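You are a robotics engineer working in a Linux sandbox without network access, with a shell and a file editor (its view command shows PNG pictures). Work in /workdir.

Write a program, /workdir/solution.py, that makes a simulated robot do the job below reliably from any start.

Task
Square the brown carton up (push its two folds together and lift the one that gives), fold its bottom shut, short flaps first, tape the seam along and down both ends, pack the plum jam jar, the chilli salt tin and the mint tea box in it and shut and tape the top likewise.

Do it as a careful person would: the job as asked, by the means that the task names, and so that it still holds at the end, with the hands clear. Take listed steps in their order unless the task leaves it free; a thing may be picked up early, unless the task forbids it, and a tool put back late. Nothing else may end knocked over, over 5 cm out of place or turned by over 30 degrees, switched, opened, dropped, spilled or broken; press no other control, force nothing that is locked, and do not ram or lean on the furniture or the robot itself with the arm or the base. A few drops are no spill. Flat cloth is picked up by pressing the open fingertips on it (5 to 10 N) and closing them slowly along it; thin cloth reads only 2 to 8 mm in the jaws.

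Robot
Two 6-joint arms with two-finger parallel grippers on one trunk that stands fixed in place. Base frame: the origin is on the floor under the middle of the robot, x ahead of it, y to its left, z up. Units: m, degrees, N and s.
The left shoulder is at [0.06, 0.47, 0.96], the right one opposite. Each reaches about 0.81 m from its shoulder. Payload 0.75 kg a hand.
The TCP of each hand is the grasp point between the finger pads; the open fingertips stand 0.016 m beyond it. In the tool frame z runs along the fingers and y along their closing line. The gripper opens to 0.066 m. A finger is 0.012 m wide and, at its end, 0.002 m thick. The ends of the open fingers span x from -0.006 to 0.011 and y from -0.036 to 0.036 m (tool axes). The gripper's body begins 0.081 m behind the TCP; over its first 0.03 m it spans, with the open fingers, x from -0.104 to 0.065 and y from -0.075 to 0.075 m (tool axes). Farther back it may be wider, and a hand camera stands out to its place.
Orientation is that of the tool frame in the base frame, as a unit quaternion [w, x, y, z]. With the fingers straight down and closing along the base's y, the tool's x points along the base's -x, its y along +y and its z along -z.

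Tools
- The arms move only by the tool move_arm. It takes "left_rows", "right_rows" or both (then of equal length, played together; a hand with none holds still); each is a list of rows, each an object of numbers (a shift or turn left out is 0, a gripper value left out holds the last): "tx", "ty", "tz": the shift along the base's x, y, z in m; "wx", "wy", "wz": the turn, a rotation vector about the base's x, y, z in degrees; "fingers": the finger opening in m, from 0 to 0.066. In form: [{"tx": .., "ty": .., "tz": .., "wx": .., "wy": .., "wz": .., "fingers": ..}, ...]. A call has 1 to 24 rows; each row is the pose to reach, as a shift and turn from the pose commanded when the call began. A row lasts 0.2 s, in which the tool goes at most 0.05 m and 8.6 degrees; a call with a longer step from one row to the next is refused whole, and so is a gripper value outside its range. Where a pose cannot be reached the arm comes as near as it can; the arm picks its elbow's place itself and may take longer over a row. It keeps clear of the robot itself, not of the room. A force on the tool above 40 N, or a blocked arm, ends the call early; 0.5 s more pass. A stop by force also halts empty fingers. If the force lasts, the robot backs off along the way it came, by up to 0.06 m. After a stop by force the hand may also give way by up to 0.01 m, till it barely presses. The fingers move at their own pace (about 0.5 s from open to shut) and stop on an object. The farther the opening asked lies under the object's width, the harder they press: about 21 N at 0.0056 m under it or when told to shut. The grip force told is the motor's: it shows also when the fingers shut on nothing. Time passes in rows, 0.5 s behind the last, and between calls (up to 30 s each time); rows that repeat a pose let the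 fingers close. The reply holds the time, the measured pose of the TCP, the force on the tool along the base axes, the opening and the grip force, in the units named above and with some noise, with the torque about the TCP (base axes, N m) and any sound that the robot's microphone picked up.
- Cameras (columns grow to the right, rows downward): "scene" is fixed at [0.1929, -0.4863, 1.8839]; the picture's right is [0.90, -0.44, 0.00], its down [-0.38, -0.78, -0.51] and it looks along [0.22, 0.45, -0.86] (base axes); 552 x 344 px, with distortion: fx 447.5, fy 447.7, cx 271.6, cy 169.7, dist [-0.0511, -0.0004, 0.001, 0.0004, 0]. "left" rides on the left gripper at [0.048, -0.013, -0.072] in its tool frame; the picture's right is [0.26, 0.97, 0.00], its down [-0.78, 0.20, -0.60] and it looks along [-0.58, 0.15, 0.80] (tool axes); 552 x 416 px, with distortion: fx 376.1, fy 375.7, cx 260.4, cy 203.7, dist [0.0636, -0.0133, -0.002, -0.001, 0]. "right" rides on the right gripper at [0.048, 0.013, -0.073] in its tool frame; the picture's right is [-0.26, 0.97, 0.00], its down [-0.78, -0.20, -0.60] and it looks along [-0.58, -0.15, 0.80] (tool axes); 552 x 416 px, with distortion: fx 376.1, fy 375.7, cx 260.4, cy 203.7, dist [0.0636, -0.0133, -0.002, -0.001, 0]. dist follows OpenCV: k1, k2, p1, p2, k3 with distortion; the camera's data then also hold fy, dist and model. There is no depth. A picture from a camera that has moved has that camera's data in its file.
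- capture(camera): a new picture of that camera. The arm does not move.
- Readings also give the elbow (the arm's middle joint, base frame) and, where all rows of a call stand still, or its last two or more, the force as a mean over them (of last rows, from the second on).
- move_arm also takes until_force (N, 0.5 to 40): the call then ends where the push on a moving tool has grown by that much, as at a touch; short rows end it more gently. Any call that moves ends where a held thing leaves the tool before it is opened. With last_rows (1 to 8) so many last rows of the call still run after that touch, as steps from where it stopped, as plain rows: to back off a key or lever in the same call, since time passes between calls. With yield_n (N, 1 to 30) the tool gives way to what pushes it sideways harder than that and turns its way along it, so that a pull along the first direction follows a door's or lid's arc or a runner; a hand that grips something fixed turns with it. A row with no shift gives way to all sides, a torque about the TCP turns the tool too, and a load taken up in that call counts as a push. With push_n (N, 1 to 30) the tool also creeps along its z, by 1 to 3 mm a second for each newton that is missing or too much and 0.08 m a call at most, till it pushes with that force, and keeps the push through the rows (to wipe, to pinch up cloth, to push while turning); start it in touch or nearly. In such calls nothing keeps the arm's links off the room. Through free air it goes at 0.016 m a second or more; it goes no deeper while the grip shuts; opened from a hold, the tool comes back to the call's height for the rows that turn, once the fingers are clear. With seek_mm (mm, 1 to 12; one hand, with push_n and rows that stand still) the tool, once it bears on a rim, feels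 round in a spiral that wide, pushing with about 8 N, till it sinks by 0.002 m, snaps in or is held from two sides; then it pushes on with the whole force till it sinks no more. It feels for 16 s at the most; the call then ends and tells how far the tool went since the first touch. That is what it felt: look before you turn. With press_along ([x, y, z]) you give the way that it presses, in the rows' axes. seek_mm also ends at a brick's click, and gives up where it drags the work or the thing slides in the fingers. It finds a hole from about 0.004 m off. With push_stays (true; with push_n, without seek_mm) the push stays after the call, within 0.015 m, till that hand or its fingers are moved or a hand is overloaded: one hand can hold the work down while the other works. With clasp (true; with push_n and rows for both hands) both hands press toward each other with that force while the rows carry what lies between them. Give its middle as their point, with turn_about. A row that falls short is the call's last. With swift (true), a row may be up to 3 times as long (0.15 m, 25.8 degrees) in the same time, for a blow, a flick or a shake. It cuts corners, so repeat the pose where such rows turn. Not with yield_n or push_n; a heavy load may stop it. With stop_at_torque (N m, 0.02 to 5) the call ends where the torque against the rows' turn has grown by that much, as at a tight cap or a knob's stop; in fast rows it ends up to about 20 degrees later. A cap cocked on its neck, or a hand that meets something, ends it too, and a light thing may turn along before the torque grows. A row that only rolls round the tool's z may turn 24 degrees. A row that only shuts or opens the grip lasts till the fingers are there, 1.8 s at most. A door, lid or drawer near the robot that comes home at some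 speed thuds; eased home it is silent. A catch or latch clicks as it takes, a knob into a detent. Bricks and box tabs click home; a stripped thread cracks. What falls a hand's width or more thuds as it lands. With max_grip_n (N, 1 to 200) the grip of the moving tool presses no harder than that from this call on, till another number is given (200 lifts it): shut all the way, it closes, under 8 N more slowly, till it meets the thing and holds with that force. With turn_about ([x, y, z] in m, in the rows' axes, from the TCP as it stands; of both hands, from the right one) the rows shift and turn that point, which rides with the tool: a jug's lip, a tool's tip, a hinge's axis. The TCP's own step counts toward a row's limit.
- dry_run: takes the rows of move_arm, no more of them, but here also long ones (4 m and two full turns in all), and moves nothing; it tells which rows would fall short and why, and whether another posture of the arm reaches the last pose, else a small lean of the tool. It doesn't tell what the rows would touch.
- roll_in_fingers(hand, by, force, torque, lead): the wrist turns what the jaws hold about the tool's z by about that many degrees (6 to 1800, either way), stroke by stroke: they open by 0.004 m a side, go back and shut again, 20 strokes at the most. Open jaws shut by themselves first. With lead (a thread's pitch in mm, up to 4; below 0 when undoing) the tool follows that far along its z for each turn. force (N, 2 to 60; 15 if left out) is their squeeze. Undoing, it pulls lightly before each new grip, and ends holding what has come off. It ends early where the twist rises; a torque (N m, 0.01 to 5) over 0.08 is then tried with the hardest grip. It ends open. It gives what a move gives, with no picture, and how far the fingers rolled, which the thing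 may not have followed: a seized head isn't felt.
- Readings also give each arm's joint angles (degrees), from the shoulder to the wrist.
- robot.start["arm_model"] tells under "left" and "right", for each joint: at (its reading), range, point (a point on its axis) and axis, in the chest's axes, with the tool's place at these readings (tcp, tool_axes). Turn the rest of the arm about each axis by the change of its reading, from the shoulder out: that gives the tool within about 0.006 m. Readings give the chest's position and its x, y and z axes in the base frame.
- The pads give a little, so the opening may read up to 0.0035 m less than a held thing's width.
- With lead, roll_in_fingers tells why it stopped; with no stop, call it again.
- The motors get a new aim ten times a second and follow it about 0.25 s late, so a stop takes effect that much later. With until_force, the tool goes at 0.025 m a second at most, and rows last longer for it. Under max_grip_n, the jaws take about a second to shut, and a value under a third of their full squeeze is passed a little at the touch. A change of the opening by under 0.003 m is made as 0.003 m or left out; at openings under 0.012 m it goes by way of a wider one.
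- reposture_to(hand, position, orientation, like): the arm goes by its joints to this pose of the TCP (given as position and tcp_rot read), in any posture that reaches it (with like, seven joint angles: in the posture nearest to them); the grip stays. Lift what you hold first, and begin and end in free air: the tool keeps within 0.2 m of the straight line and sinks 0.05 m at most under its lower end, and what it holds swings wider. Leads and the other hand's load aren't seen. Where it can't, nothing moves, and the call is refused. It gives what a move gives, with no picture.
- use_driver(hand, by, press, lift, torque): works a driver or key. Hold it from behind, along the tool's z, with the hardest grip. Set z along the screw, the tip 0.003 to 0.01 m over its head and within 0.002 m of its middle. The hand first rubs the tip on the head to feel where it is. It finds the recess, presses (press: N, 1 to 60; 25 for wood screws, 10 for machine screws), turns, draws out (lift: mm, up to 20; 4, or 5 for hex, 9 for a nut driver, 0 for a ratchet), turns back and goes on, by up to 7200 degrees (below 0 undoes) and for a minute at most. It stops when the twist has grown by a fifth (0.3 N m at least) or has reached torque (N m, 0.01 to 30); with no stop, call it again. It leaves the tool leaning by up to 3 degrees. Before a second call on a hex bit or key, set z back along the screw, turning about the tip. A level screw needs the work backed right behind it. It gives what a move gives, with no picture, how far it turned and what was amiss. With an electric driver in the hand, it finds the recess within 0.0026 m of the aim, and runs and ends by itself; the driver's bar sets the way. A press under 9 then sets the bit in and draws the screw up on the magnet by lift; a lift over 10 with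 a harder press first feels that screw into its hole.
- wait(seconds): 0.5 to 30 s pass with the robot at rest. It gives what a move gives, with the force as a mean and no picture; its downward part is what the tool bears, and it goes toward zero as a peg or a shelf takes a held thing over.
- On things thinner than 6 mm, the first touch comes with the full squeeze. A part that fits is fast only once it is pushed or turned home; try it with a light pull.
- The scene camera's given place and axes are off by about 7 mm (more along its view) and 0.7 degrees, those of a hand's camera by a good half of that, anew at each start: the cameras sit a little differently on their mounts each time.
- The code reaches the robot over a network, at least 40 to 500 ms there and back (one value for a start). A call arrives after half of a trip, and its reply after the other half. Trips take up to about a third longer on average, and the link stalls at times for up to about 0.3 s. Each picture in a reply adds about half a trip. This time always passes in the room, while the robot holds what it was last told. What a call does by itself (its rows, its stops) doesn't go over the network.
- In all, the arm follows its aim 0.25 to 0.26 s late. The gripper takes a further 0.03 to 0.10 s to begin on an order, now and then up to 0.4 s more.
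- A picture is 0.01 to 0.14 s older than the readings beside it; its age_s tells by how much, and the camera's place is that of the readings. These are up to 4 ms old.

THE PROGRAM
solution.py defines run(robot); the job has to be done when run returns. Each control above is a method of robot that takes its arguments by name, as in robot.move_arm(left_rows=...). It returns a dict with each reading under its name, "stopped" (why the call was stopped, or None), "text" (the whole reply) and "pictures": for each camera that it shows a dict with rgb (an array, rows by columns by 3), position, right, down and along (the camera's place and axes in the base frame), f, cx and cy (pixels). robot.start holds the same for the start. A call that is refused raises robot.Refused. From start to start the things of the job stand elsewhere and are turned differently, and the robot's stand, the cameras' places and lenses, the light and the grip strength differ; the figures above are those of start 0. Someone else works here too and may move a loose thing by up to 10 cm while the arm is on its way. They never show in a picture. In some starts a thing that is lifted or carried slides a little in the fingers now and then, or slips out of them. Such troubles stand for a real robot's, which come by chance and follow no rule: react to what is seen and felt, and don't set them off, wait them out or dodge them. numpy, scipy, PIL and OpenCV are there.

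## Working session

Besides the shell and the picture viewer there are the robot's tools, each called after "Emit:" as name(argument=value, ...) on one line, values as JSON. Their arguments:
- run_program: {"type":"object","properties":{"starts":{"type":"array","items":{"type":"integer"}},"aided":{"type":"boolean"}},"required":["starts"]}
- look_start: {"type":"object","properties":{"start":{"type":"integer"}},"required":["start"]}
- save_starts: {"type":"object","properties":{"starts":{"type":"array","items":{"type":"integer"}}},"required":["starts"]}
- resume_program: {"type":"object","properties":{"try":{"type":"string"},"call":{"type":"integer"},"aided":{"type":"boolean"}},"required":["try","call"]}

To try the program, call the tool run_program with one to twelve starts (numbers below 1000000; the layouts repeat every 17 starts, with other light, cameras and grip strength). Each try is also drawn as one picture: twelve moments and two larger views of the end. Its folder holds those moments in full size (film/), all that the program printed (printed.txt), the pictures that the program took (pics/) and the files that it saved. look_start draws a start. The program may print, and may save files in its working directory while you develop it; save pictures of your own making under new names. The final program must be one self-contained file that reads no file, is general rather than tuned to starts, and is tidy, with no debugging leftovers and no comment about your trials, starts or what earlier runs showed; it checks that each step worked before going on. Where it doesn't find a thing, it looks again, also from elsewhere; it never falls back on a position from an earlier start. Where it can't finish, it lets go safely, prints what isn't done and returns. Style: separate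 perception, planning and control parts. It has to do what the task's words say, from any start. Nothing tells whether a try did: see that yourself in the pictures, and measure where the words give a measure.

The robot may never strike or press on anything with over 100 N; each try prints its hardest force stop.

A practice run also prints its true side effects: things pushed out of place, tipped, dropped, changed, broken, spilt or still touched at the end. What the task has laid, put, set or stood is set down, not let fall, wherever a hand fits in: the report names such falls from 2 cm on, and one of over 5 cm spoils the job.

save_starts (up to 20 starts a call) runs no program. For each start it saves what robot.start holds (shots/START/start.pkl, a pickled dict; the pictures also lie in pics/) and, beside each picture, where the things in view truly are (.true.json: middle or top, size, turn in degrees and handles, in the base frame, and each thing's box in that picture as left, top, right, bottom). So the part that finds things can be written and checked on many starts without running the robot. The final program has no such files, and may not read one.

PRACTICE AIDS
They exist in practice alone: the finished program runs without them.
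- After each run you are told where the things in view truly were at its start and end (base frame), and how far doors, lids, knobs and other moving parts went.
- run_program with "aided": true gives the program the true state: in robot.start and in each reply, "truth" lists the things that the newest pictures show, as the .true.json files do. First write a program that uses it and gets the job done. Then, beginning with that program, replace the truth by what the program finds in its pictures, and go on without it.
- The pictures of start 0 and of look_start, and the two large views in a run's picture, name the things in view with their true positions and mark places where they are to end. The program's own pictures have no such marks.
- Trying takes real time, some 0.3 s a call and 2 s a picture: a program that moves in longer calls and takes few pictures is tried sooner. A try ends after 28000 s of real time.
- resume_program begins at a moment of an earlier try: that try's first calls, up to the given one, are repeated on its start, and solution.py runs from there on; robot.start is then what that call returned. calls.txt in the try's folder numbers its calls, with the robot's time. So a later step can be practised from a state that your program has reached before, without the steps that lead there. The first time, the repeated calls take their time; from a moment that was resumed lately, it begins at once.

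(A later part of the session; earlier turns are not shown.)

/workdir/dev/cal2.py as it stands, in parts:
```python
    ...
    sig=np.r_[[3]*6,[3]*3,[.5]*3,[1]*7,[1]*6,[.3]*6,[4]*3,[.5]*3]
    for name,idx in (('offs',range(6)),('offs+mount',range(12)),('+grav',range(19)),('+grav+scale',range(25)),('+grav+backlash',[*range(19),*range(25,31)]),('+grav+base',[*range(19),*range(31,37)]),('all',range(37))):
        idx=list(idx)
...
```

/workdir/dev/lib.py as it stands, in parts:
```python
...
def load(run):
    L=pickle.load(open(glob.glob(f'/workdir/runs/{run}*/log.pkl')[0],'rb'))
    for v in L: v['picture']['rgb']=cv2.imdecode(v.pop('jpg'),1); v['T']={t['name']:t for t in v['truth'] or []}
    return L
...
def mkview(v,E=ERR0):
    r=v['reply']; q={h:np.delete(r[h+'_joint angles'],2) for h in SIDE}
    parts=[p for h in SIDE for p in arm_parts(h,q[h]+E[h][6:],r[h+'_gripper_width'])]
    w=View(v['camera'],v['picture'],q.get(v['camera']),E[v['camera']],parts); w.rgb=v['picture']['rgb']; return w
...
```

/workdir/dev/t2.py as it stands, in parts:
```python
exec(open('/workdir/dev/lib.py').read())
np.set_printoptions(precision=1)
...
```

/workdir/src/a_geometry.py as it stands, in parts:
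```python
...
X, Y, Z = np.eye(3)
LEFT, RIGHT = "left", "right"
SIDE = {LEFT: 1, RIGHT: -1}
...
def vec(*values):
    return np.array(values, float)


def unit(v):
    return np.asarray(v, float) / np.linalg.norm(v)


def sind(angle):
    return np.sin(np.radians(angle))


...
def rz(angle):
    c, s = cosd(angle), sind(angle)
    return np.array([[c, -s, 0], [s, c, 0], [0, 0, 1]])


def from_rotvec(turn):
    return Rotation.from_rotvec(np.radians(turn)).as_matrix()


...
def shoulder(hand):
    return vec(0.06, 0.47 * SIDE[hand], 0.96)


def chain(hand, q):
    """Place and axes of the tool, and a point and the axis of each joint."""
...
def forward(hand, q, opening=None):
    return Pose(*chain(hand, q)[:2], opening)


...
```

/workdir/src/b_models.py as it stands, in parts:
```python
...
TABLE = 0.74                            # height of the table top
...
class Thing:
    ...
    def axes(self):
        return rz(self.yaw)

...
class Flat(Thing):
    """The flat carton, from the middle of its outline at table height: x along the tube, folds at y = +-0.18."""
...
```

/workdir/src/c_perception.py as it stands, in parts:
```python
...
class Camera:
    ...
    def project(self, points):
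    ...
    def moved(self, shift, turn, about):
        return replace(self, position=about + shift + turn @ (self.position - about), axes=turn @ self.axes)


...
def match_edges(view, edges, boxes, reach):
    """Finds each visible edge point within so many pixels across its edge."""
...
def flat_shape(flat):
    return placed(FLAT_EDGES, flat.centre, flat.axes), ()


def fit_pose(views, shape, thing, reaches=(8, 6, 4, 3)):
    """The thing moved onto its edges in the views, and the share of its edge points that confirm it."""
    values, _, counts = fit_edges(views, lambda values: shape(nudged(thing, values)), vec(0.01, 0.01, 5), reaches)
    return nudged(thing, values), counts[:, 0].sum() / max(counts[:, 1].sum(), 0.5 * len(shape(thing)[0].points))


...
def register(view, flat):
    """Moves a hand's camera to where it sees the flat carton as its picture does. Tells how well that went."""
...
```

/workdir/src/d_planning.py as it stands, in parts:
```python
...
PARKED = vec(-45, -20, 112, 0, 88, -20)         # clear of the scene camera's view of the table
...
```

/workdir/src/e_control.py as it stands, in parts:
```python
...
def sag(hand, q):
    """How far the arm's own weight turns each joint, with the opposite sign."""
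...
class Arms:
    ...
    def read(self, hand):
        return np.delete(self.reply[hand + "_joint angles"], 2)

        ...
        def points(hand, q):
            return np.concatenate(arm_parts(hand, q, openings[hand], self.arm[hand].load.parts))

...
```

```bash
cd /workdir; cat > dev/t3.py <<'E'
exec(open('/workdir/dev/lib.py').read())
from scipy.optimize import least_squares
np.set_printoptions(precision=1)
D={}
for r in sys.argv[1:]:
    L=load(f'062_start{r}'); E=pickle.load(open(f'tmp/E{r}.pkl','rb')); W=[mkview(v,E) for v in L[:15]]
    P=[];Q=[]
    for v in L[:16]:
        for k,x,y in (('back wall',0,-.0749),('left wall',0,.105),('right wall',0,-.105),('back top flap',.086,-.0749),('back bottom flap',-.086,-.0749),('left top flap',.082,.105),('left bottom flap',-.082,.105),('front top flap',.086,.075),('front bottom flap',-.086,.075)):
            if 'brown carton '+k in v['T']: P.append((x,y,0)); Q.append(v['T']['brown carton '+k]['centre'][:2])
    x=least_squares(lambda x:((np.array(P)@rz(x[2]).T)[:,:2]+x[:2]-Q).ravel(),[.4,0,10]).x; T=Flat(vec(*x[:2],TABLE),x[2])
    f,_=fit_pose(W[1:],flat_shape,T,(12,8,4,4)); print(r,'err',(f.centre-T.centre)*1e3,round(f.yaw-T.yaw,2))
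    O=[]
    for w,v in zip(W[1:],L[1:]):
        register(w,f); m=match_edges(w,flat_shape(f)[0],(),3); O.append((w.name,w.joints,w.given,flat_shape(T)[0].points[m.index],m.pixels,m.normals,v['reply']))
    D[r]=O
pickle.dump(D,open('tmp/obs.pkl','wb'))
E
python3 dev/t3.py 102 105 109 110 113 117
cat > dev/t4.py <<'E'
exec(open('/workdir/dev/lib.py').read())
from scipy.optimize import least_squares
np.set_printoptions(precision=1)
D=pickle.load(open('tmp/obs.pkl','rb'))
def cam(o,x):
    h,q,c=o[:3]; c=c.moved(c.axes@x[:3]/1e3,from_rotvec(c.axes@x[3:6]),c.position)
    dq=x[6:12]+sag(h,q)*vec(0,x[18],x[19],x[20],x[20],0); a=forward(h,q); p,R,J,ax=chain(h,q+dq)
    p=p+(unit(J[2]-J[1])*x[21]+unit(J[3]-J[2])*x[22])/1e3
    c=c.moved(p-a.p,R@a.R.T,a.p); c=c.moved(x[12:15]/1e3,from_rotvec(x[15:18]),shoulder(h))
    return replace(c,focal=c.focal*(1+x[23]/100),middle=c.middle+x[24:26])
sig=np.r_[ERROR_SPREAD[LEFT],[4]*3,[.5]*3,[.5]*3,3,3,1,3,3]
for name,idx in (('base model',[]),('shift',[12,13,14]),('shift+tilt',range(12,17)),('grav',[18,19,20]),('links',[21,22]),('lens',[23,24,25]),('all',range(12,26))):
    idx=list(range(12))+list(idx); out=[];X=[]
    for r,O in D.items():
        for h in SIDE:
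            def full(y): x=np.zeros(26); x[idx]=y; return x
            def f(y): return np.r_[np.concatenate([((cam(o,full(y)).project(o[3])-o[4])*o[5]).sum(1) for o in O if o[0]==h]),2*y/sig[idx]]
            s=least_squares(f,np.zeros(len(idx))); s=least_squares(f,s.x,loss='cauchy'); out.append(np.percentile(np.abs(s.fun),75)); X.append(s.x[12:])
    print(name,(np.array(out)*100).astype(int)); 
    if len(idx)>12: print('    mean',np.mean(X,0).round(2).tolist(),'sd',np.std(X,0).round(2).tolist())
E
python3 dev/t4.py
```

```text
102 err [-4.2 -3.7  0. ] -0.41
105 err [-1.6 -0.1  0. ] 0.48
109 err [-0.7  3.1  0. ] 0.18
110 err [ 1.8 -1.7  0. ] -0.32
113 err [-3.9 -0.1  0. ] -0.21
117 err [1.3 2.6 0. ] 0.22
base model [ 89 149  88  76 106  76 111  99 106  96  70  79]
shift [90 74 74 73 81 63 78 86 69 94 68 67]
    mean [0.69, 0.02, -0.99] sd [4.06, 2.71, 1.16]
shift+tilt [85 74 72 72 79 61 71 85 67 91 63 67]
    mean [1.01, 0.11, -0.87, 0.02, -0.02] sd [4.06, 2.26, 1.04, 0.27, 0.23]
grav [83 86 81 75 92 66 87 87 69 93 69 70]
    mean [0.13, -0.43, -0.04] sd [0.32, 1.19, 0.2]
links [89 76 79 75 87 63 83 87 70 93 67 69]
    mean [0.08, 0.62] sd [1.19, 1.24]
lens [ 87 123  84  76 104  77 108  98  99  94  71  81]
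    mean [0.29, 0.33, 0.22] sd [1.01, 1.34, 1.69]
all [78 72 70 71 80 60 69 86 64 81 63 65]
    mean [2.32, 2.09, -1.2, -0.02, -0.0, 0.02, 0.0, -0.04, 0.01, -1.34, -0.89, -0.16, -0.01, -0.22] sd [5.3, 5.03, 1.58, 0.19, 0.18, 0.05, 0.09, 0.35, 0.18, 2.61, 1.97, 0.52, 0.86, 0.84]
```

```bash
cd /workdir; cat > dev/t4.py <<'E'
exec(open('/workdir/dev/lib.py').read())
np.set_printoptions(precision=2)
D=pickle.load(open('tmp/obs.pkl','rb'))
N=50
def cam(o,x,prev,mean):
    h,q,c=o[:3]; c=c.moved(c.axes@x[:3]/1e3,from_rotvec(c.axes@x[3:6]),c.position)
    dq=x[6:12]+sag(h,q)*vec(0,x[18],x[19],x[20],x[20],0)+x[26:32]*np.tanh((q-prev)/2)*.1+x[32:38]*(q-mean)/100+x[38:44]*np.sign(sag(h,q))*.1+x[44:50]*sind(2*(q-mean))*.1; a=forward(h,q); p,R,J,ax=chain(h,q+dq)
    p=p+(unit(J[2]-J[1])*x[21]+unit(J[3]-J[2])*x[22])/1e3
    c=c.moved(p-a.p,R@a.R.T,a.p); c=c.moved(x[12:15]/1e3,from_rotvec(x[15:18]),shoulder(h))
    return replace(c,focal=c.focal*(1+x[23]/100),middle=c.middle+x[24:26])
S=[]
for r,O in D.items():
    E=pickle.load(open(f'tmp/E{r}.pkl','rb'))
    for h in SIDE:
        oo=[o for o in O if o[0]==h]; prev=[PARKED]+[o[1] for o in oo]; mean=np.mean(prev[1:],0)
        f=lambda x:np.concatenate([((cam(o,x,p,mean).project(o[3])-o[4])*o[5]).sum(1) for o,p in zip(oo,prev)])
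        x0=np.r_[E[h],np.zeros(N-12)]; r0=f(x0); J=np.column_stack([(f(x0+.01*e)-r0)/.01 for e in np.eye(N)]); r0=r0-J@x0
        w=np.ones(len(r0))
        for it in range(5): x=-np.linalg.solve(J.T*w@J+np.eye(N)*.3,J.T*w@r0); w=1/(1+(r0+J@x)**2)
        S.append((J*np.sqrt(w)[:,None]/2,r0*np.sqrt(w)/2))
sig=np.r_[ERROR_SPREAD[LEFT],[3]*3,[.3]*3,[.5]*3,2,2,.5,2,2,[1]*6,[.7]*6,[1]*6,[2]*6]
groups={'none':[],'shift':[12,13,14],'shift+tilt':range(12,17),'grav':[18,19,20],'links':[21,22],'lens':[23,24,25],'backlash':range(26,32),'scale':range(32,38),'gsign':range(38,44),'ecc':range(44,50)}
def evid(own,shared):
    own=list(range(12))+list(own); shared=list(shared); n=len(own); M=len(S)*n+len(shared); H=np.eye(M); g=np.zeros(M); c=0
    for k,(J,r) in enumerate(S):
        A=(J*sig)[:,own+shared]; i=np.r_[k*n:k*n+n,M-len(shared):M]; H[np.ix_(i,i)]+=A.T@A; g[i]+=A.T@r; c+=r@r
    x=-np.linalg.solve(H,g); return (c+g@x+np.linalg.slogdet(H)[1]),x[M-len(shared):]*sig[shared],(x[:len(S)*n].reshape(len(S),n)*sig[own]).std(0)[12:]
for k,g in groups.items():
    a=evid(g,[]); b=evid([],g); print('%-10s own %.0f shared %.0f'%(k,a[0],b[0]),b[1],a[2])
for k,g in groups.items():
    if 'shift' not in k: a=evid([12,13,14]+list(g),[]); b=evid([12,13,14],g); print('shift+%-10s own %.0f shared %.0f'%(k,a[0],b[0]),b[1],a[2])
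E
python3 dev/t4.py
```

```text
none       own 2392 shared 2392 [] []
shift      own 1958 shared 2368 [ 1.12  0.21 -0.19] [3.09 2.28 1.19]
shift+tilt own 1959 shared 2373 [ 1.07  0.26 -0.25 -0.02 -0.06] [2.97 2.02 1.07 0.18 0.15]
grav       own 2081 shared 2380 [0.08 0.19 0.04] [0.32 0.29 0.2 ]
links      own 1978 shared 2370 [-0.12  0.57] [1.1  1.26]
lens       own 2378 shared 2398 [ 0.26 -0.13  0.28] [0.43 1.37 1.12]
backlash   own 2185 shared 2386 [ 0.01 -0.07 -0.09 -0.27 -0.3  -0.04] [0.27 0.41 0.59 0.31 0.68 0.56]
scale      own 2147 shared 2391 [-0.07 -0.05  0.04 -0.05 -0.02  0.05] [0.24 0.32 0.24 0.12 0.11 0.08]
gsign      own 2285 shared 2400 [-0.   -0.14  0.08 -0.05 -0.1  -0.  ] [0.   0.02 0.03 0.51 0.56 0.  ]
ecc        own 2099 shared 2390 [-0.37 -0.38 -0.11 -0.16 -0.24  0.06] [0.82 0.91 0.81 0.58 0.49 0.33]
shift+none       own 1958 shared 1958 [] [3.09 2.28 1.19]
shift+grav       own 1989 shared 1969 [ 0.04 -0.04  0.03] [3.01 2.1  0.97 0.15 0.17 0.15]
shift+links      own 1969 shared 1961 [-0.37  0.24] [2.71 2.09 0.91 0.72 0.87]
shift+lens       own 1974 shared 1966 [ 0.04 -0.49  0.02] [3.04 2.28 1.19 0.17 1.14 0.68]
shift+backlash   own 2087 shared 1978 [ 0.03 -0.05 -0.1  -0.23 -0.14 -0.  ] [2.9  1.98 1.3  0.22 0.18 0.25 0.39 0.38 0.38]
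shift+scale      own 2118 shared 1986 [-0.02 -0.1   0.    0.   -0.    0.03] [2.84 1.99 0.81 0.16 0.31 0.15 0.1  0.12 0.06]
shift+gsign      own 1999 shared 1967 [-0.   -0.09  0.02  0.02 -0.06 -0.  ] [3.21 2.23 1.18 0.   0.02 0.03 0.35 0.17 0.  ]
shift+ecc        own 2068 shared 1983 [-0.04 -0.33 -0.07  0.02 -0.1   0.17] [2.88 1.79 0.56 0.54 0.89 0.63 0.54 0.47 0.34]
```

```bash
cd /workdir; ls; ls src dev; wc -l src/*; cat src/a_geometry.py
```

```text
dev
pics
runs
shots
solution.py
src
start0
tmp
dev:
ba.py
base0.py
bot.py
cal1.py
cal2.py
collect.py
design.py
ev.py
fit3.py
fitk.py
gunreach.py
kin.py
lib.py
load.py
m0.py
mk.sh
mock.py
mock2.py
mont.py
rec.py
t1.py
t2.py
t3.py
t4.py
vis.py

src:
a_geometry.py
b_models.py
c_perception.py
d_planning.py
e_control.py
  173 src/a_geometry.py
  147 src/b_models.py
  305 src/c_perception.py
  120 src/d_planning.py
  182 src/e_control.py
  927 total
"""Square a flat carton up, tape its bottom, pack three things in it and tape its top.

Parts: geometry, models of the things, perception, planning, control, and the job itself.
Units are metres, degrees and newtons; places are in the robot's base frame.
"""
from collections import namedtuple
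from dataclasses import dataclass, replace
from itertools import permutations, product

import cv2
import numpy as np
from scipy.spatial import cKDTree
from scipy.spatial.transform import Rotation

# ======================================================================================
# Geometry
# ======================================================================================

X, Y, Z = np.eye(3)
LEFT, RIGHT = "left", "right"
SIDE = {LEFT: 1, RIGHT: -1}
DOWN = np.diag([-1.0, 1.0, -1.0])       # fingers down, closing along the base's y
TIP = 0.016                             # fingertips beyond the tool's centre point
OPEN = 0.066                            # widest opening of the fingers
UPPER_ARM, FOREARM, HAND = (0.06, 0.0, 0.3), 0.3, 0.1997
JOINT_LOW = np.array([-175, -104, 2, -175, -105, -175.0])
JOINT_HIGH = np.array([175, 70, 178, 175, 126, 175.0])

Pose = namedtuple("Pose", "p R opening")
Box = namedtuple("Box", "centre axes half")


class Trouble(Exception):
    """A step did not work."""


class OutOfReach(Trouble):
    """An arm cannot take a pose."""


def vec(*values):
    return np.array(values, float)


def unit(v):
    return np.asarray(v, float) / np.linalg.norm(v)


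def sind(angle):
    return np.sin(np.radians(angle))


def cosd(angle):
    return np.cos(np.radians(angle))


def wrap(angle, period=360.0):
    return (angle + period / 2) % period - period / 2


def heading(v):
    return np.degrees(np.arctan2(v[1], v[0]))


def rx(angle):
    c, s = cosd(angle), sind(angle)
    return np.array([[1, 0, 0], [0, c, -s], [0, s, c]])


def ry(angle):
    c, s = cosd(angle), sind(angle)
    return np.array([[c, 0, s], [0, 1, 0], [-s, 0, c]])


def rz(angle):
    c, s = cosd(angle), sind(angle)
    return np.array([[c, -s, 0], [s, c, 0], [0, 0, 1]])


def from_rotvec(turn):
    return Rotation.from_rotvec(np.radians(turn)).as_matrix()


def to_rotvec(R):
    return np.degrees(Rotation.from_matrix(R).as_rotvec())


def frame(z, x):
    """Axes with the given z and with x as near to the given one as can be."""
    z = unit(z)
    x = unit(x - (x @ z) * z)
    return np.column_stack([x, np.cross(z, x), z])


def at_tip(point, R, opening=0.0, finger=0):
    """Pose with the middle of the fingertips, or the tip of finger -1 or +1, at a point."""
    return Pose(point - R @ vec(0, finger * opening / 2, TIP), R, opening)


def shifted(pose, shift):
    return pose._replace(p=pose.p + shift)


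def between(a, b, share):
    turn = to_rotvec(b.R @ a.R.T)
    return Pose(a.p + (b.p - a.p) * share, from_rotvec(turn * share) @ a.R, b.opening)


def box_distance(points, box):
    """Distance of points from a box; negative inside."""
    beyond = np.abs((points - box.centre) @ box.axes) - box.half
    return np.linalg.norm(np.maximum(beyond, 0), axis=-1) + np.minimum(beyond.max(-1), 0)


def box_outline(low, high, spacing):
    """Points along the twelve edges of a box."""
    ticks = [np.linspace(a, b, int((b - a) / spacing) + 2) for a, b in zip(low, high)]
    grid = np.array(list(product(*ticks)))
    return grid[((grid == low) | (grid == high)).sum(1) >= 2]


def shoulder(hand):
    return vec(0.06, 0.47 * SIDE[hand], 0.96)


def chain(hand, q):
    """Place and axes of the tool, and a point and the axis of each joint."""
    side = SIDE[hand]
    waist = rz(-side * q[0])
    upper = waist @ ry(q[1])
    fore = upper @ ry(q[2])
    bent = fore @ rz(-side * q[3]) @ ry(q[4])
    elbow = shoulder(hand) + upper @ UPPER_ARM
    wrist = elbow + FOREARM * fore[:, 2]
    points = np.array([shoulder(hand)] * 2 + [elbow] + [wrist] * 3)
    axes = np.array([-side * Z, waist[:, 1], waist[:, 1], -side * fore[:, 2], bent[:, 1], -side * bent[:, 2]])
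    return wrist + HAND * bent[:, 2], bent @ rz(-side * q[5]), points, axes


def forward(hand, q, opening=None):
    return Pose(*chain(hand, q)[:2], opening)


def jacobian(hand, q):
    p, _, points, axes = chain(hand, q)
    return np.vstack([np.cross(axes, p - points).T, axes.T])


def postures(hand, pose):
    """The two sets of joint angles that give a pose, with the wrist bent either way."""
    side = SIDE[hand]
    wrist = pose.p - HAND * pose.R[:, 2] - shoulder(hand)
    upper = np.linalg.norm(UPPER_ARM)
    cosine = (wrist @ wrist - upper ** 2 - FOREARM ** 2) / (2 * upper * FOREARM)
    if abs(cosine) > 1:
        raise OutOfReach(f"the {hand} arm cannot reach {np.round(pose.p, 3)}")
    bend, kink = np.degrees(np.arccos(cosine)), heading(vec(UPPER_ARM[2], UPPER_ARM[0]))
    lift = heading(vec(wrist[2], np.hypot(*wrist[:2]))) - heading(vec(upper + FOREARM * cosine, FOREARM * sind(bend)))
    rest = (rz(heading(wrist)) @ ry(lift + bend)).T @ pose.R
    pitch = np.degrees(np.arccos(np.clip(rest[2, 2], -1, 1)))
    twist, roll = heading(rest[:2, 2]), heading(vec(-rest[2, 0], rest[2, 1]))
    return [vec(-side * heading(wrist), lift - kink, bend + kink,
                wrap(-side * (twist + half)), sign * pitch, wrap(-side * (roll + half)))
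            for sign, half in ((1, 0), (-1, 180))]


def nearest_posture(hand, pose, q):
    """Joint angles for a pose that follow on from the angles q."""
    return min((q + wrap(option - q) for option in postures(hand, pose)), key=lambda new: np.abs(new - q).sum())


def joint_margin(q):
    return min((q - JOINT_LOW).min(), (JOINT_HIGH - q).min())
```

```bash
cd /workdir; cat src/b_models.py
```

```text
# ======================================================================================
# Models of the robot's body and of the things
# ======================================================================================

TABLE = 0.74                            # height of the table top
BOARD = 0.0035                          # thickness of the card
FLAP = 0.075                            # from a flap's crease to its free edge
HALF_LONG, HALF_SHORT = 0.107, 0.077    # from the carton's middle to its walls
LONG_CREASE, SHORT_CREASE = 0.0485, 0.0445
FLAT_TOP = 0.752                        # upper face of the flat carton
MIDDLE_HEIGHT = {"lying": 0.819, "bottom up": 0.864, "upright": 0.7905}
ROLLER = 0.0115                         # radius of the tape gun's roller
GUN_HEIGHT = 0.769                      # middle plane of the gun as it lies on the table

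Item = namedtuple("Item", "name half height square grip")
ITEMS = (Item("plum jam jar", 0.026, 0.062, False, 15.0),
         Item("chilli salt tin", 0.0255, 0.052, False, 12.0),
         Item("mint tea box", 0.026, 0.066, True, 8.0))

ROOM = [Box(vec(0.6, 0, TABLE - 0.05), np.eye(3), vec(0.6, 1.0, 0.05)),     # the table
        Box(vec(0, 0, 0.733), np.eye(3), vec(0.18, 0.6, 0.1))]              # the robot's deck


def finger_points():
    """Outline of one finger from its inner face, in tool axes."""
    return np.array([(x, y, z)
                     for z in np.arange(TIP, -0.079, -0.0078)
                     for x in np.linspace(np.interp(-z, [-TIP, 0.05], [-0.003, -0.028]),
                                          np.interp(-z, [-TIP, 0.035, 0.045], [0.006, 0.018, 0.028]), 3)
                     for y in (np.interp(-z, [-TIP, 0.05], [0, 0.005]),
                               np.interp(-z, [-TIP, 0.028, 0.045], [0.002, 0.022, 0.026]))])


FINGER = finger_points()
HAND_PARTS = [box_outline(vec(*low), vec(*high), 0.014) for low, high in (
    ((-0.020, -0.078, -0.100), (0.020, 0.078, -0.078)),     # rail
    ((0.045, -0.034, -0.094), (0.066, 0.034, -0.072)),      # camera
    ((-0.120, -0.025, -0.143), (-0.065, 0.025, -0.098)),    # outrigger
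    ((-0.065, -0.020, -0.110), (0.045, 0.020, -0.090)),     # bracket
    ((-0.030, -0.032, -0.215), (0.030, 0.032, -0.100)))]    # wrist
LINK = box_outline(vec(-0.03, -0.035, 0), vec(0.03, 0.035, 0.3), 0.03)

# The gun's axes: origin in the roller, x from the handle to the roller, y towards the roll.
GUN_ROLL = vec(-0.1075, 0.0605, 0)
GUN_BOXES = [Box(GUN_ROLL, np.eye(3), vec(0.048, 0.048, 0.029)),
             Box(vec(-0.232, 0.033, 0), np.eye(3), vec(0.063, 0.012, 0.018)),
             Box(vec(-0.025, 0.008, 0), np.eye(3), vec(0.036, 0.018, 0.029))]
GUN_PARTS = [box_outline(box.centre - box.half, box.centre + box.half, 0.014) for box in GUN_BOXES]


def arm_parts(hand, q, opening, carried=()):
    """Convex sets of points that outline an arm and what it carries (given in tool axes)."""
    p, R, joints, axes = chain(hand, q)
    finger = FINGER + opening / 2 * Y
    parts = [p + part @ R.T for part in (finger, finger * (1, -1, 1), *HAND_PARTS, *carried)]
    for start, end in ((joints[2], joints[3]), (joints[1], joints[2])):
        parts.append(start + LINK @ frame(end - start, np.cross(axes[1], end - start)).T)
    return parts


@dataclass(frozen=True)
class Thing:
    """Something that lies on the table, with its place and turn."""
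    centre: np.ndarray
    yaw: float

    @property
    def axes(self):
        return rz(self.yaw)

    def point(self, *local):
        return self.centre + self.axes @ vec(*local)


@dataclass(frozen=True)
class Flat(Thing):
    """The flat carton, from the middle of its outline at table height: x along the tube, folds at y = +-0.18."""

    def boxes(self):
        return [Box(self.point(0, 0, 0.006), self.axes, vec(0.1235, 0.18, 0.006))]


@dataclass(frozen=True)
class Gun(Thing):
    """The tape gun on the table, from its roller."""

    def boxes(self):
        return [Box(self.point(*box.centre), self.axes, box.half) for box in GUN_BOXES]


@dataclass(frozen=True)
class Standing(Thing):
    """One of the things to pack, from the middle of its top."""
    item: Item = None

    def boxes(self):
        half = vec(self.item.half, self.item.half, self.item.height / 2)
        return [Box(self.centre - half[2] * Z, self.axes, half)]


FAR, NEAR, INNER, OUTER = range(4)      # the walls at +y, -y, -x and +x of a standing carton


@dataclass(frozen=True)
class Carton(Thing):
    """The squared carton, from its middle. Standing, its seam runs along y; lying, its tube runs along x."""
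    attitude: str = "lying"
    shear: float = 0.0                  # how far its corners are from square
    upper: tuple = (0, 0, 0, 0)         # how far each flap is folded in; when lying, those at -x
    lower: tuple = (0, 0, 0, 0)

    @property
    def top(self):
        """Outer face of the shut upper flaps."""
        return self.centre[2] + LONG_CREASE + 0.002

    def panels(self):
        """The four walls, the four upper flaps and the four lower flaps."""
        axes = self.axes @ ry(-90) if self.attitude == "lying" else self.axes
        across = vec(cosd(self.shear), -sind(self.shear), 0)
        walls = ((HALF_LONG * Y, across, HALF_SHORT, SHORT_CREASE), (-HALF_LONG * Y, -across, HALF_SHORT, SHORT_CREASE),
                 (-HALF_SHORT * across, Y, HALF_LONG, LONG_CREASE), (HALF_SHORT * across, -Y, HALF_LONG, LONG_CREASE))
        boxes = []

        def add(middle, along, up, half_width, half_height):
            boxes.append(Box(self.centre + axes @ middle, axes @ np.column_stack([along, up, np.cross(along, up)]),
                             vec(half_width, half_height, BOARD / 2)))

        for middle, along, half_width, crease in walls:
            add(middle, along, Z, half_width, crease)
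        for end, angles in ((Z, self.upper), (-Z, self.lower)):
            for (middle, along, half_width, crease), angle in zip(walls, angles):
                up = end * cosd(angle) + np.cross(along, Z) * sind(angle)
                add(middle + crease * end + FLAP / 2 * up, along, up, half_width - 0.005, FLAP / 2)
        return boxes

    boxes = panels

    def flap_point(self, wall, angle, radius, off=0.0, along=0.0):
        """Point by an upper flap at that angle: so far from its crease, off its outer face and along it."""
        out, reach, crease = ((Y, HALF_LONG, SHORT_CREASE), (-Y, HALF_LONG, SHORT_CREASE),
                              (-X, HALF_SHORT, LONG_CREASE), (X, HALF_SHORT, LONG_CREASE))[wall]
        return self.point(*(out * (reach - radius * sind(angle) + off * cosd(angle))
                            + Z * (crease + radius * cosd(angle) + off * sind(angle))
                            + (X if wall in (FAR, NEAR) else Y) * along))
```

```bash
cd /workdir; cat src/c_perception.py
```

```text
# ======================================================================================
# Perception
# ======================================================================================

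SCENE = "scene"
STEP, DARK_LINE, DARKER_LEFT = range(3)         # how an edge looks in a picture
TURNS = 12                                      # directions in which edges are mapped

Edges = namedtuple("Edges", "points along kind")
Match = namedtuple("Match", "index pixels normals tried")


@dataclass(frozen=True)
class Camera:
    position: np.ndarray
    axes: np.ndarray                            # right, down and along, as columns
    focal: np.ndarray
    middle: np.ndarray
    distortion: np.ndarray

    def project(self, points):
        local = (points - self.position) @ self.axes
        depth = np.maximum(local[..., 2], 1e-3)
        x, y = local[..., 0] / depth, local[..., 1] / depth
        k1, k2, p1, p2 = self.distortion[:4]
        r2 = np.minimum(x * x + y * y, 1.5)
        scale = 1 + r2 * (k1 + r2 * k2)
        return np.stack([x * scale + 2 * p1 * x * y + p2 * (r2 + 2 * x * x),
                         y * scale + 2 * p2 * x * y + p1 * (r2 + 2 * y * y)], -1) * self.focal + self.middle

    def moved(self, shift, turn, about):
        return replace(self, position=about + shift + turn @ (self.position - about), axes=turn @ self.axes)


def sample(image, pixels):
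    """The image's values at any array of pixels; zero outside it."""
    flat = pixels.reshape(-1, 2).astype(np.float32)
    rows = np.vstack([flat, np.zeros((-len(flat) % 1024, 2), np.float32)]).reshape(-1, 1024, 2)
    values = cv2.remap(image, rows, None, cv2.INTER_LINEAR)
    return values.reshape(-1, *image.shape[2:])[:len(flat)].reshape(pixels.shape[:-1] + image.shape[2:])


def blur(image, sigma):
    return cv2.GaussianBlur(image, (0, 0), sigma)


class View:
    """A picture, where its camera is, and which of its pixels the robot does not hide."""

    def __init__(self, name, picture, joints, errors, hiding):
        self.name, self.joints = name, joints
        u, _, v = np.linalg.svd(np.column_stack([picture["right"], picture["down"], picture["along"]]))
        self.given = Camera(vec(*picture["position"]), u @ v, vec(picture["f"], picture.get("fy", picture["f"])),
                            vec(picture["cx"], picture["cy"]), vec(*picture.get("dist", np.zeros(5))))
        self.camera = self.corrected(errors)
        self.log = blur(np.log(picture["rgb"].astype(np.float32) + 12), 0.7)
        free = np.ones(self.log.shape[:2], np.uint8)
        for part in hiding:
            ahead = part[(part - self.camera.position) @ self.camera.axes[:, 2] > 0.015]
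            if len(ahead) > 2:
                cv2.fillConvexPoly(free, cv2.convexHull(self.camera.project(ahead).astype(np.int32)), 0)
        margin = 7 if name == SCENE else 31
        self.free = cv2.erode(free, np.ones((margin, margin))).astype(np.float32)

    def corrected(self, errors):
        """The camera, given the errors of its mount (mm and degrees) and of its arm's joints."""
        camera = self.given
        camera = camera.moved(camera.axes @ errors[:3] / 1000, from_rotvec(camera.axes @ errors[3:6]), camera.position)
        if self.name == SCENE:
            return camera
        read, true = forward(self.name, self.joints), forward(self.name, self.joints + errors[6:])
        return camera.moved(true.p - read.p, true.R @ read.R.T, read.p)

    def scale(self, point):
        """Pixels to the metre at a point."""
        return self.camera.focal[0] / np.linalg.norm(point - self.camera.position)

    def sees(self, points, boxes=()):
        """Which points are in the picture, with neither the robot nor a box before them."""
        seen = sample(self.free, self.camera.project(points)) > 0.99
        for box in boxes:
            start = (points - box.centre) @ box.axes
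            ray = (self.camera.position - points) @ box.axes + 1e-12
            ends = (np.stack([-box.half, box.half])[:, None] * 0.999 - start) / ray
            enter, leave = ends.min(0).max(1), ends.max(0).min(1)
            seen &= (enter > leave) | (leave * np.linalg.norm(ray, axis=1) < 0.001)
        return seen

    def edge_maps(self, slack):
        """How much an edge of each direction stands out within so many pixels of each pixel."""
        smooth = blur(self.log, max(0.6, slack / 4))
        dx, dy = (cv2.Sobel(smooth, -1, *order) / 8 for order in ((1, 0), (0, 1)))
        xx, xy, yy = (blur((a * b).sum(2), max(1.0, slack / 3)) for a, b in ((dx, dx), (dx, dy), (dy, dy)))
        size = np.sqrt(np.hypot(xx - yy, 2 * xy))
        strength = size / (size + 0.012 / max(1.0, slack / 4)) * self.free
        direction = np.degrees(np.arctan2(2 * xy, xx - yy)) / 2
        maps = []
        for turn in np.arange(TURNS) * 180 / TURNS:
            found = blur((strength * np.exp(-(wrap(direction - turn, 180) / 14) ** 2)).astype(np.float32), slack / 2)
            maps.append((found - blur(found, 3 * slack)) * self.free)
        return np.vstack(maps)


def line_edges(segments, spacing=0.008):
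    """Edges from (start, end, kind) triples."""
    rows = []
    for start, end, kind in segments:
        start, run = vec(*start), vec(*end) - start
        count = max(2, round(np.linalg.norm(run) / spacing))
        rows += [(start + run * (index + 0.5) / count, unit(run), kind) for index in range(count)]
    return Edges(*map(np.array, zip(*rows)))


def circle_segments(centre, radius, kind, count=16):
    corners = [vec(*centre) + rz(360 * index / count) @ X * radius * 1.012 for index in range(count + 1)]
    return [(start, end, kind) for start, end in zip(corners, corners[1:])]


def placed(edges, origin, axes):
    return Edges(origin + edges.points @ axes.T, edges.along @ axes.T, edges.kind)


def picked(edges, index):
    return Edges(*(field[index] for field in edges))


def flat_edges():
    """Outline, slots and creases of the flat carton's upper layer."""
    def at(x, y):
        return x, y, FLAT_TOP - TABLE - 0.035 * max(y - 0.03, 0)

    segments = [(at(-0.04, 0.03), at(0.04, 0.03), DARK_LINE)]
    for s in (1, -1):
        near, far = sorted((s * 0.055, s * 0.115))
        segments += [(at(s * 0.1235, -0.175), at(s * 0.1235, 0.025), STEP),
                     (at(near, -0.177), at(far, -0.177), STEP), (at(near, 0.177), at(far, 0.177), STEP),
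                     (at(near, 0.027), at(far, 0.027), DARKER_LEFT), (at(far, 0.033), at(near, 0.033), DARKER_LEFT),
                     (at(s * LONG_CREASE, -0.175), at(s * LONG_CREASE, 0.025), DARK_LINE),
                     (at(s * SHORT_CREASE, 0.035), at(s * SHORT_CREASE, 0.175), DARK_LINE)]
    return line_edges(segments)


FLAT_EDGES = flat_edges()


def image_normals(camera, edges):
    """Pixels of the edge points, and the unit vectors to the left of the edges there."""
    pixels = camera.project(edges.points)
    along = camera.project(edges.points + 0.001 * edges.along) - pixels
    along /= np.linalg.norm(along, axis=-1, keepdims=True) + 1e-9
    return pixels, along[..., ::-1] * (1, -1)


def match_edges(view, edges, boxes, reach):
    """Finds each visible edge point within so many pixels across its edge."""
    index = np.flatnonzero(view.sees(edges.points, boxes))
    if not len(index):
        return Match(index, np.zeros((0, 2)), np.zeros((0, 2)), 0)
    edges = picked(edges, index)
    pixels, normals = image_normals(view.camera, edges)
    wide = int(np.clip(0.0035 * view.scale(edges.points.mean(0)), 2, 5))
    across, along = np.arange(-reach - wide, reach + wide + 1), np.arange(-wide, wide + 1)
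    grid = (pixels[:, None, None] + across[:, None, None] * normals[:, None, None]
            + along[:, None] * (normals[:, ::-1] * (1, -1))[:, None, None])
    colour = sample(view.log, grid).mean(2)
    light, count = colour.mean(2), 2 * reach + 1
    change = colour[:, wide + 1:][:, :count] - colour[:, wide - 1:][:, :count]
    line = (light[:, :count] + light[:, -count:]) / 2 - light[:, wide:-wide]
    response = np.choose(edges.kind[:, None], [np.linalg.norm(change, axis=2), line, -change.mean(2)])
    best = (response * (1 - 0.5 * np.linspace(-1, 1, count) ** 2)).argmax(1)
    before, peak, after = (response[np.arange(len(best)), np.clip(best + k, 0, count - 1)] for k in (-1, 0, 1))
    offset = best - reach + np.clip(0.5 * (before - after) / np.minimum(before - 2 * peak + after, -1e-6), -1, 1)
    free = sample(view.free, grid[:, :, wide]).min(1) > 0.99
    good = free & (best > 0) & (best < count - 1) & (peak > 0.02)
    return Match(index[good], (pixels + normals * offset[:, None])[good], normals[good], free.sum())


def fit_edges(views, model, spread, reaches, camera=lambda view, values: view.camera):
    """Fits values, zero beforehand give or take their spread, so that a model's edges lie on those in the views.

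    model(values) gives edges and the boxes that may hide them. Returns the values, their uncertainty,
    and for each view how many edge points were confirmed and how many were looked for.
    """
    values = np.zeros(len(spread))

    def misses(values):
        points = model(values)[0].points
        return [((camera(view, values).project(points[match.index]) - match.pixels) * match.normals).sum(1)
                for view, match in zip(views, matches)]

    for reach in reaches:
        edges, boxes = model(values)
        matches = [match_edges(view, edges, boxes, max(2, round(reach * (0.5 if view.name == SCENE else 1))))
                   for view in views]
        noise = np.concatenate([np.full(len(match.index), max(0.8, reach / 4) * (0.6 if view.name == SCENE else 1))
                                for view, match in zip(views, matches)])
        miss = np.concatenate(misses(values)) / noise
        slopes = np.column_stack([(np.concatenate(misses(values + 0.01 * step)) / noise - miss) / 0.01
                                  for step in np.diag(spread)])
        change = np.zeros(len(spread))
        for softness in (1e4, 300, 30, 6, 2, 1, 1, 1):
            weighted = slopes.T / (1 + (miss + slopes @ change) ** 2 / softness) / 4
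            covariance = np.linalg.inv(weighted @ slopes + np.eye(len(spread)))
            change = -covariance @ (weighted @ miss + values / spread)
        values = values + change * spread
        for view in views:
            view.camera = camera(view, values)
    counts = [((np.abs(miss) < (1.0 if view.name == SCENE else 2.0)).sum(), match.tried)
              for view, miss, match in zip(views, misses(values), matches)]
    return values, np.sqrt(np.diag(covariance)) * spread, np.array(counts)


def edge_scores(view, maps, edges, shifts):
    """How well a view's edge maps bear out edges, for each of many shifts of them."""
    normals = image_normals(view.camera, edges)[1]
    turn = np.round(np.degrees(np.arctan2(normals[:, 1], normals[:, 0])) * TURNS / 180).astype(int) % TURNS
    pixels = view.camera.project(edges.points + shifts[:, None])
    height = view.free.shape[0]
    inside = (pixels[..., 1] > 0) & (pixels[..., 1] < height - 1)
    pixels[..., 1] += turn * height
    return (sample(maps, pixels) * inside).sum(1)


def table_grid(low, high, step):
    return np.array(list(product(np.arange(low[0], high[0] + 1e-6, step), np.arange(low[1], high[1] + 1e-6, step), [0])))


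def nudged(thing, values):
    """The thing shifted by the first two values and turned by the third."""
    return replace(thing, centre=thing.centre + vec(*values[:2], 0), yaw=wrap(thing.yaw + values[2]))


def search(views, shape, thing, shifts, turns, step, keep):
    """The few best poses, all unlike each other, among shifts and turns of a thing with that shape."""
    scores = np.zeros((len(turns), len(shifts)))
    for view in views:
        maps = view.edge_maps(max(1.5, 0.7 * step * view.scale(thing.centre)))
        for row, turn in zip(scores, turns):
            edges, boxes = shape(nudged(thing, (0, 0, turn)))
            edges = picked(edges, slice(None, None, 2))
            if boxes:
                edges = picked(edges, view.sees(edges.points, boxes))
            if len(edges.points):
                row += edge_scores(view, maps, edges, shifts)
    found = []
    for _ in range(keep):
        turn, shift = np.unravel_index(scores.argmax(), scores.shape)
        found.append(nudged(thing, (*shifts[shift, :2], turns[turn])))
        scores[np.ix_(np.abs(wrap(turns - turns[turn])) < 13, np.linalg.norm(shifts - shifts[shift], axis=1) < 2.5 * step)] = -9
    return found


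def flat_shape(flat):
    return placed(FLAT_EDGES, flat.centre, flat.axes), ()


def fit_pose(views, shape, thing, reaches=(8, 6, 4, 3)):
    """The thing moved onto its edges in the views, and the share of its edge points that confirm it."""
    values, _, counts = fit_edges(views, lambda values: shape(nudged(thing, values)), vec(0.01, 0.01, 5), reaches)
    return nudged(thing, values), counts[:, 0].sum() / max(counts[:, 1].sum(), 0.5 * len(shape(thing)[0].points))


def find_flat(views):
    """The flat carton anywhere on the table."""
    guesses = search(views, flat_shape, Flat(TABLE * Z, 0), table_grid((0.26, -0.2), (0.62, 0.3), 0.01),
                     np.arange(-180, 180, 4.0), 0.01, 6)
    return max((fit_pose(views, flat_shape, guess) for guess in guesses), key=lambda fit: fit[1])


ERROR_SPREAD = {SCENE: vec(6, 6, 9, 0.7, 0.7, 0.7),
                LEFT: vec(4, 4, 4, 0.45, 0.45, 0.45, 1, 1, 1, 3, 3, 4),
                RIGHT: vec(4, 4, 4, 0.45, 0.45, 0.45, 1, 1, 1, 3, 3, 4)}


def register(view, flat):
    """Moves a hand's camera to where it sees the flat carton as its picture does. Tells how well that went."""
    fits, given = [], view.camera
    for guess in search([view], flat_shape, flat, table_grid((-0.06, -0.06), (0.06, 0.06), 0.006),
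                        np.arange(-14, 14.1, 2), 0.008, 3):
        view.camera = first = given.moved(flat.centre - guess.centre, rz(flat.yaw - guess.yaw), guess.centre)
        counts = fit_edges([view], lambda values: flat_shape(flat), vec(0.01, 0.01, 0.015, 4, 4, 4), (14, 10, 7, 5, 4),
                           lambda _, values: first.moved(values[:3], from_rotvec(values[3:]), flat.centre))[2][0]
        fits.append((counts[0] / max(counts[1], 80), view.camera))
        view.camera = given
    share, view.camera = max(fits, key=lambda fit: fit[0])
    return share


def calibrate(scene, hand_views, flat):
    """Errors of the cameras' mounts and of the joints, and the true place of the flat carton that all views show."""
    views = [scene] + [view for view in hand_views if register(view, flat) > 0.55]
    ends = np.cumsum([3] + [len(spread) for spread in ERROR_SPREAD.values()])

    def errors(values):
        return dict(zip(ERROR_SPREAD, np.split(values, ends)[1:]))

    values, _, counts = fit_edges(views, lambda values: flat_shape(nudged(flat, values)),
                                  np.r_[0.03, 0.03, 3, np.concatenate(list(ERROR_SPREAD.values()))], (5, 10, 6, 4, 4),
                                  lambda view, values: view.corrected(errors(values)[view.name]))
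    agreeing = [view.name for view, (good, tried) in zip(views, counts) if good > 0.5 * tried]
    if SCENE not in agreeing or min(map(agreeing.count, SIDE)) < 5:
        raise Trouble("the views of the flat carton do not agree")
    return errors(values), nudged(flat, values)
```

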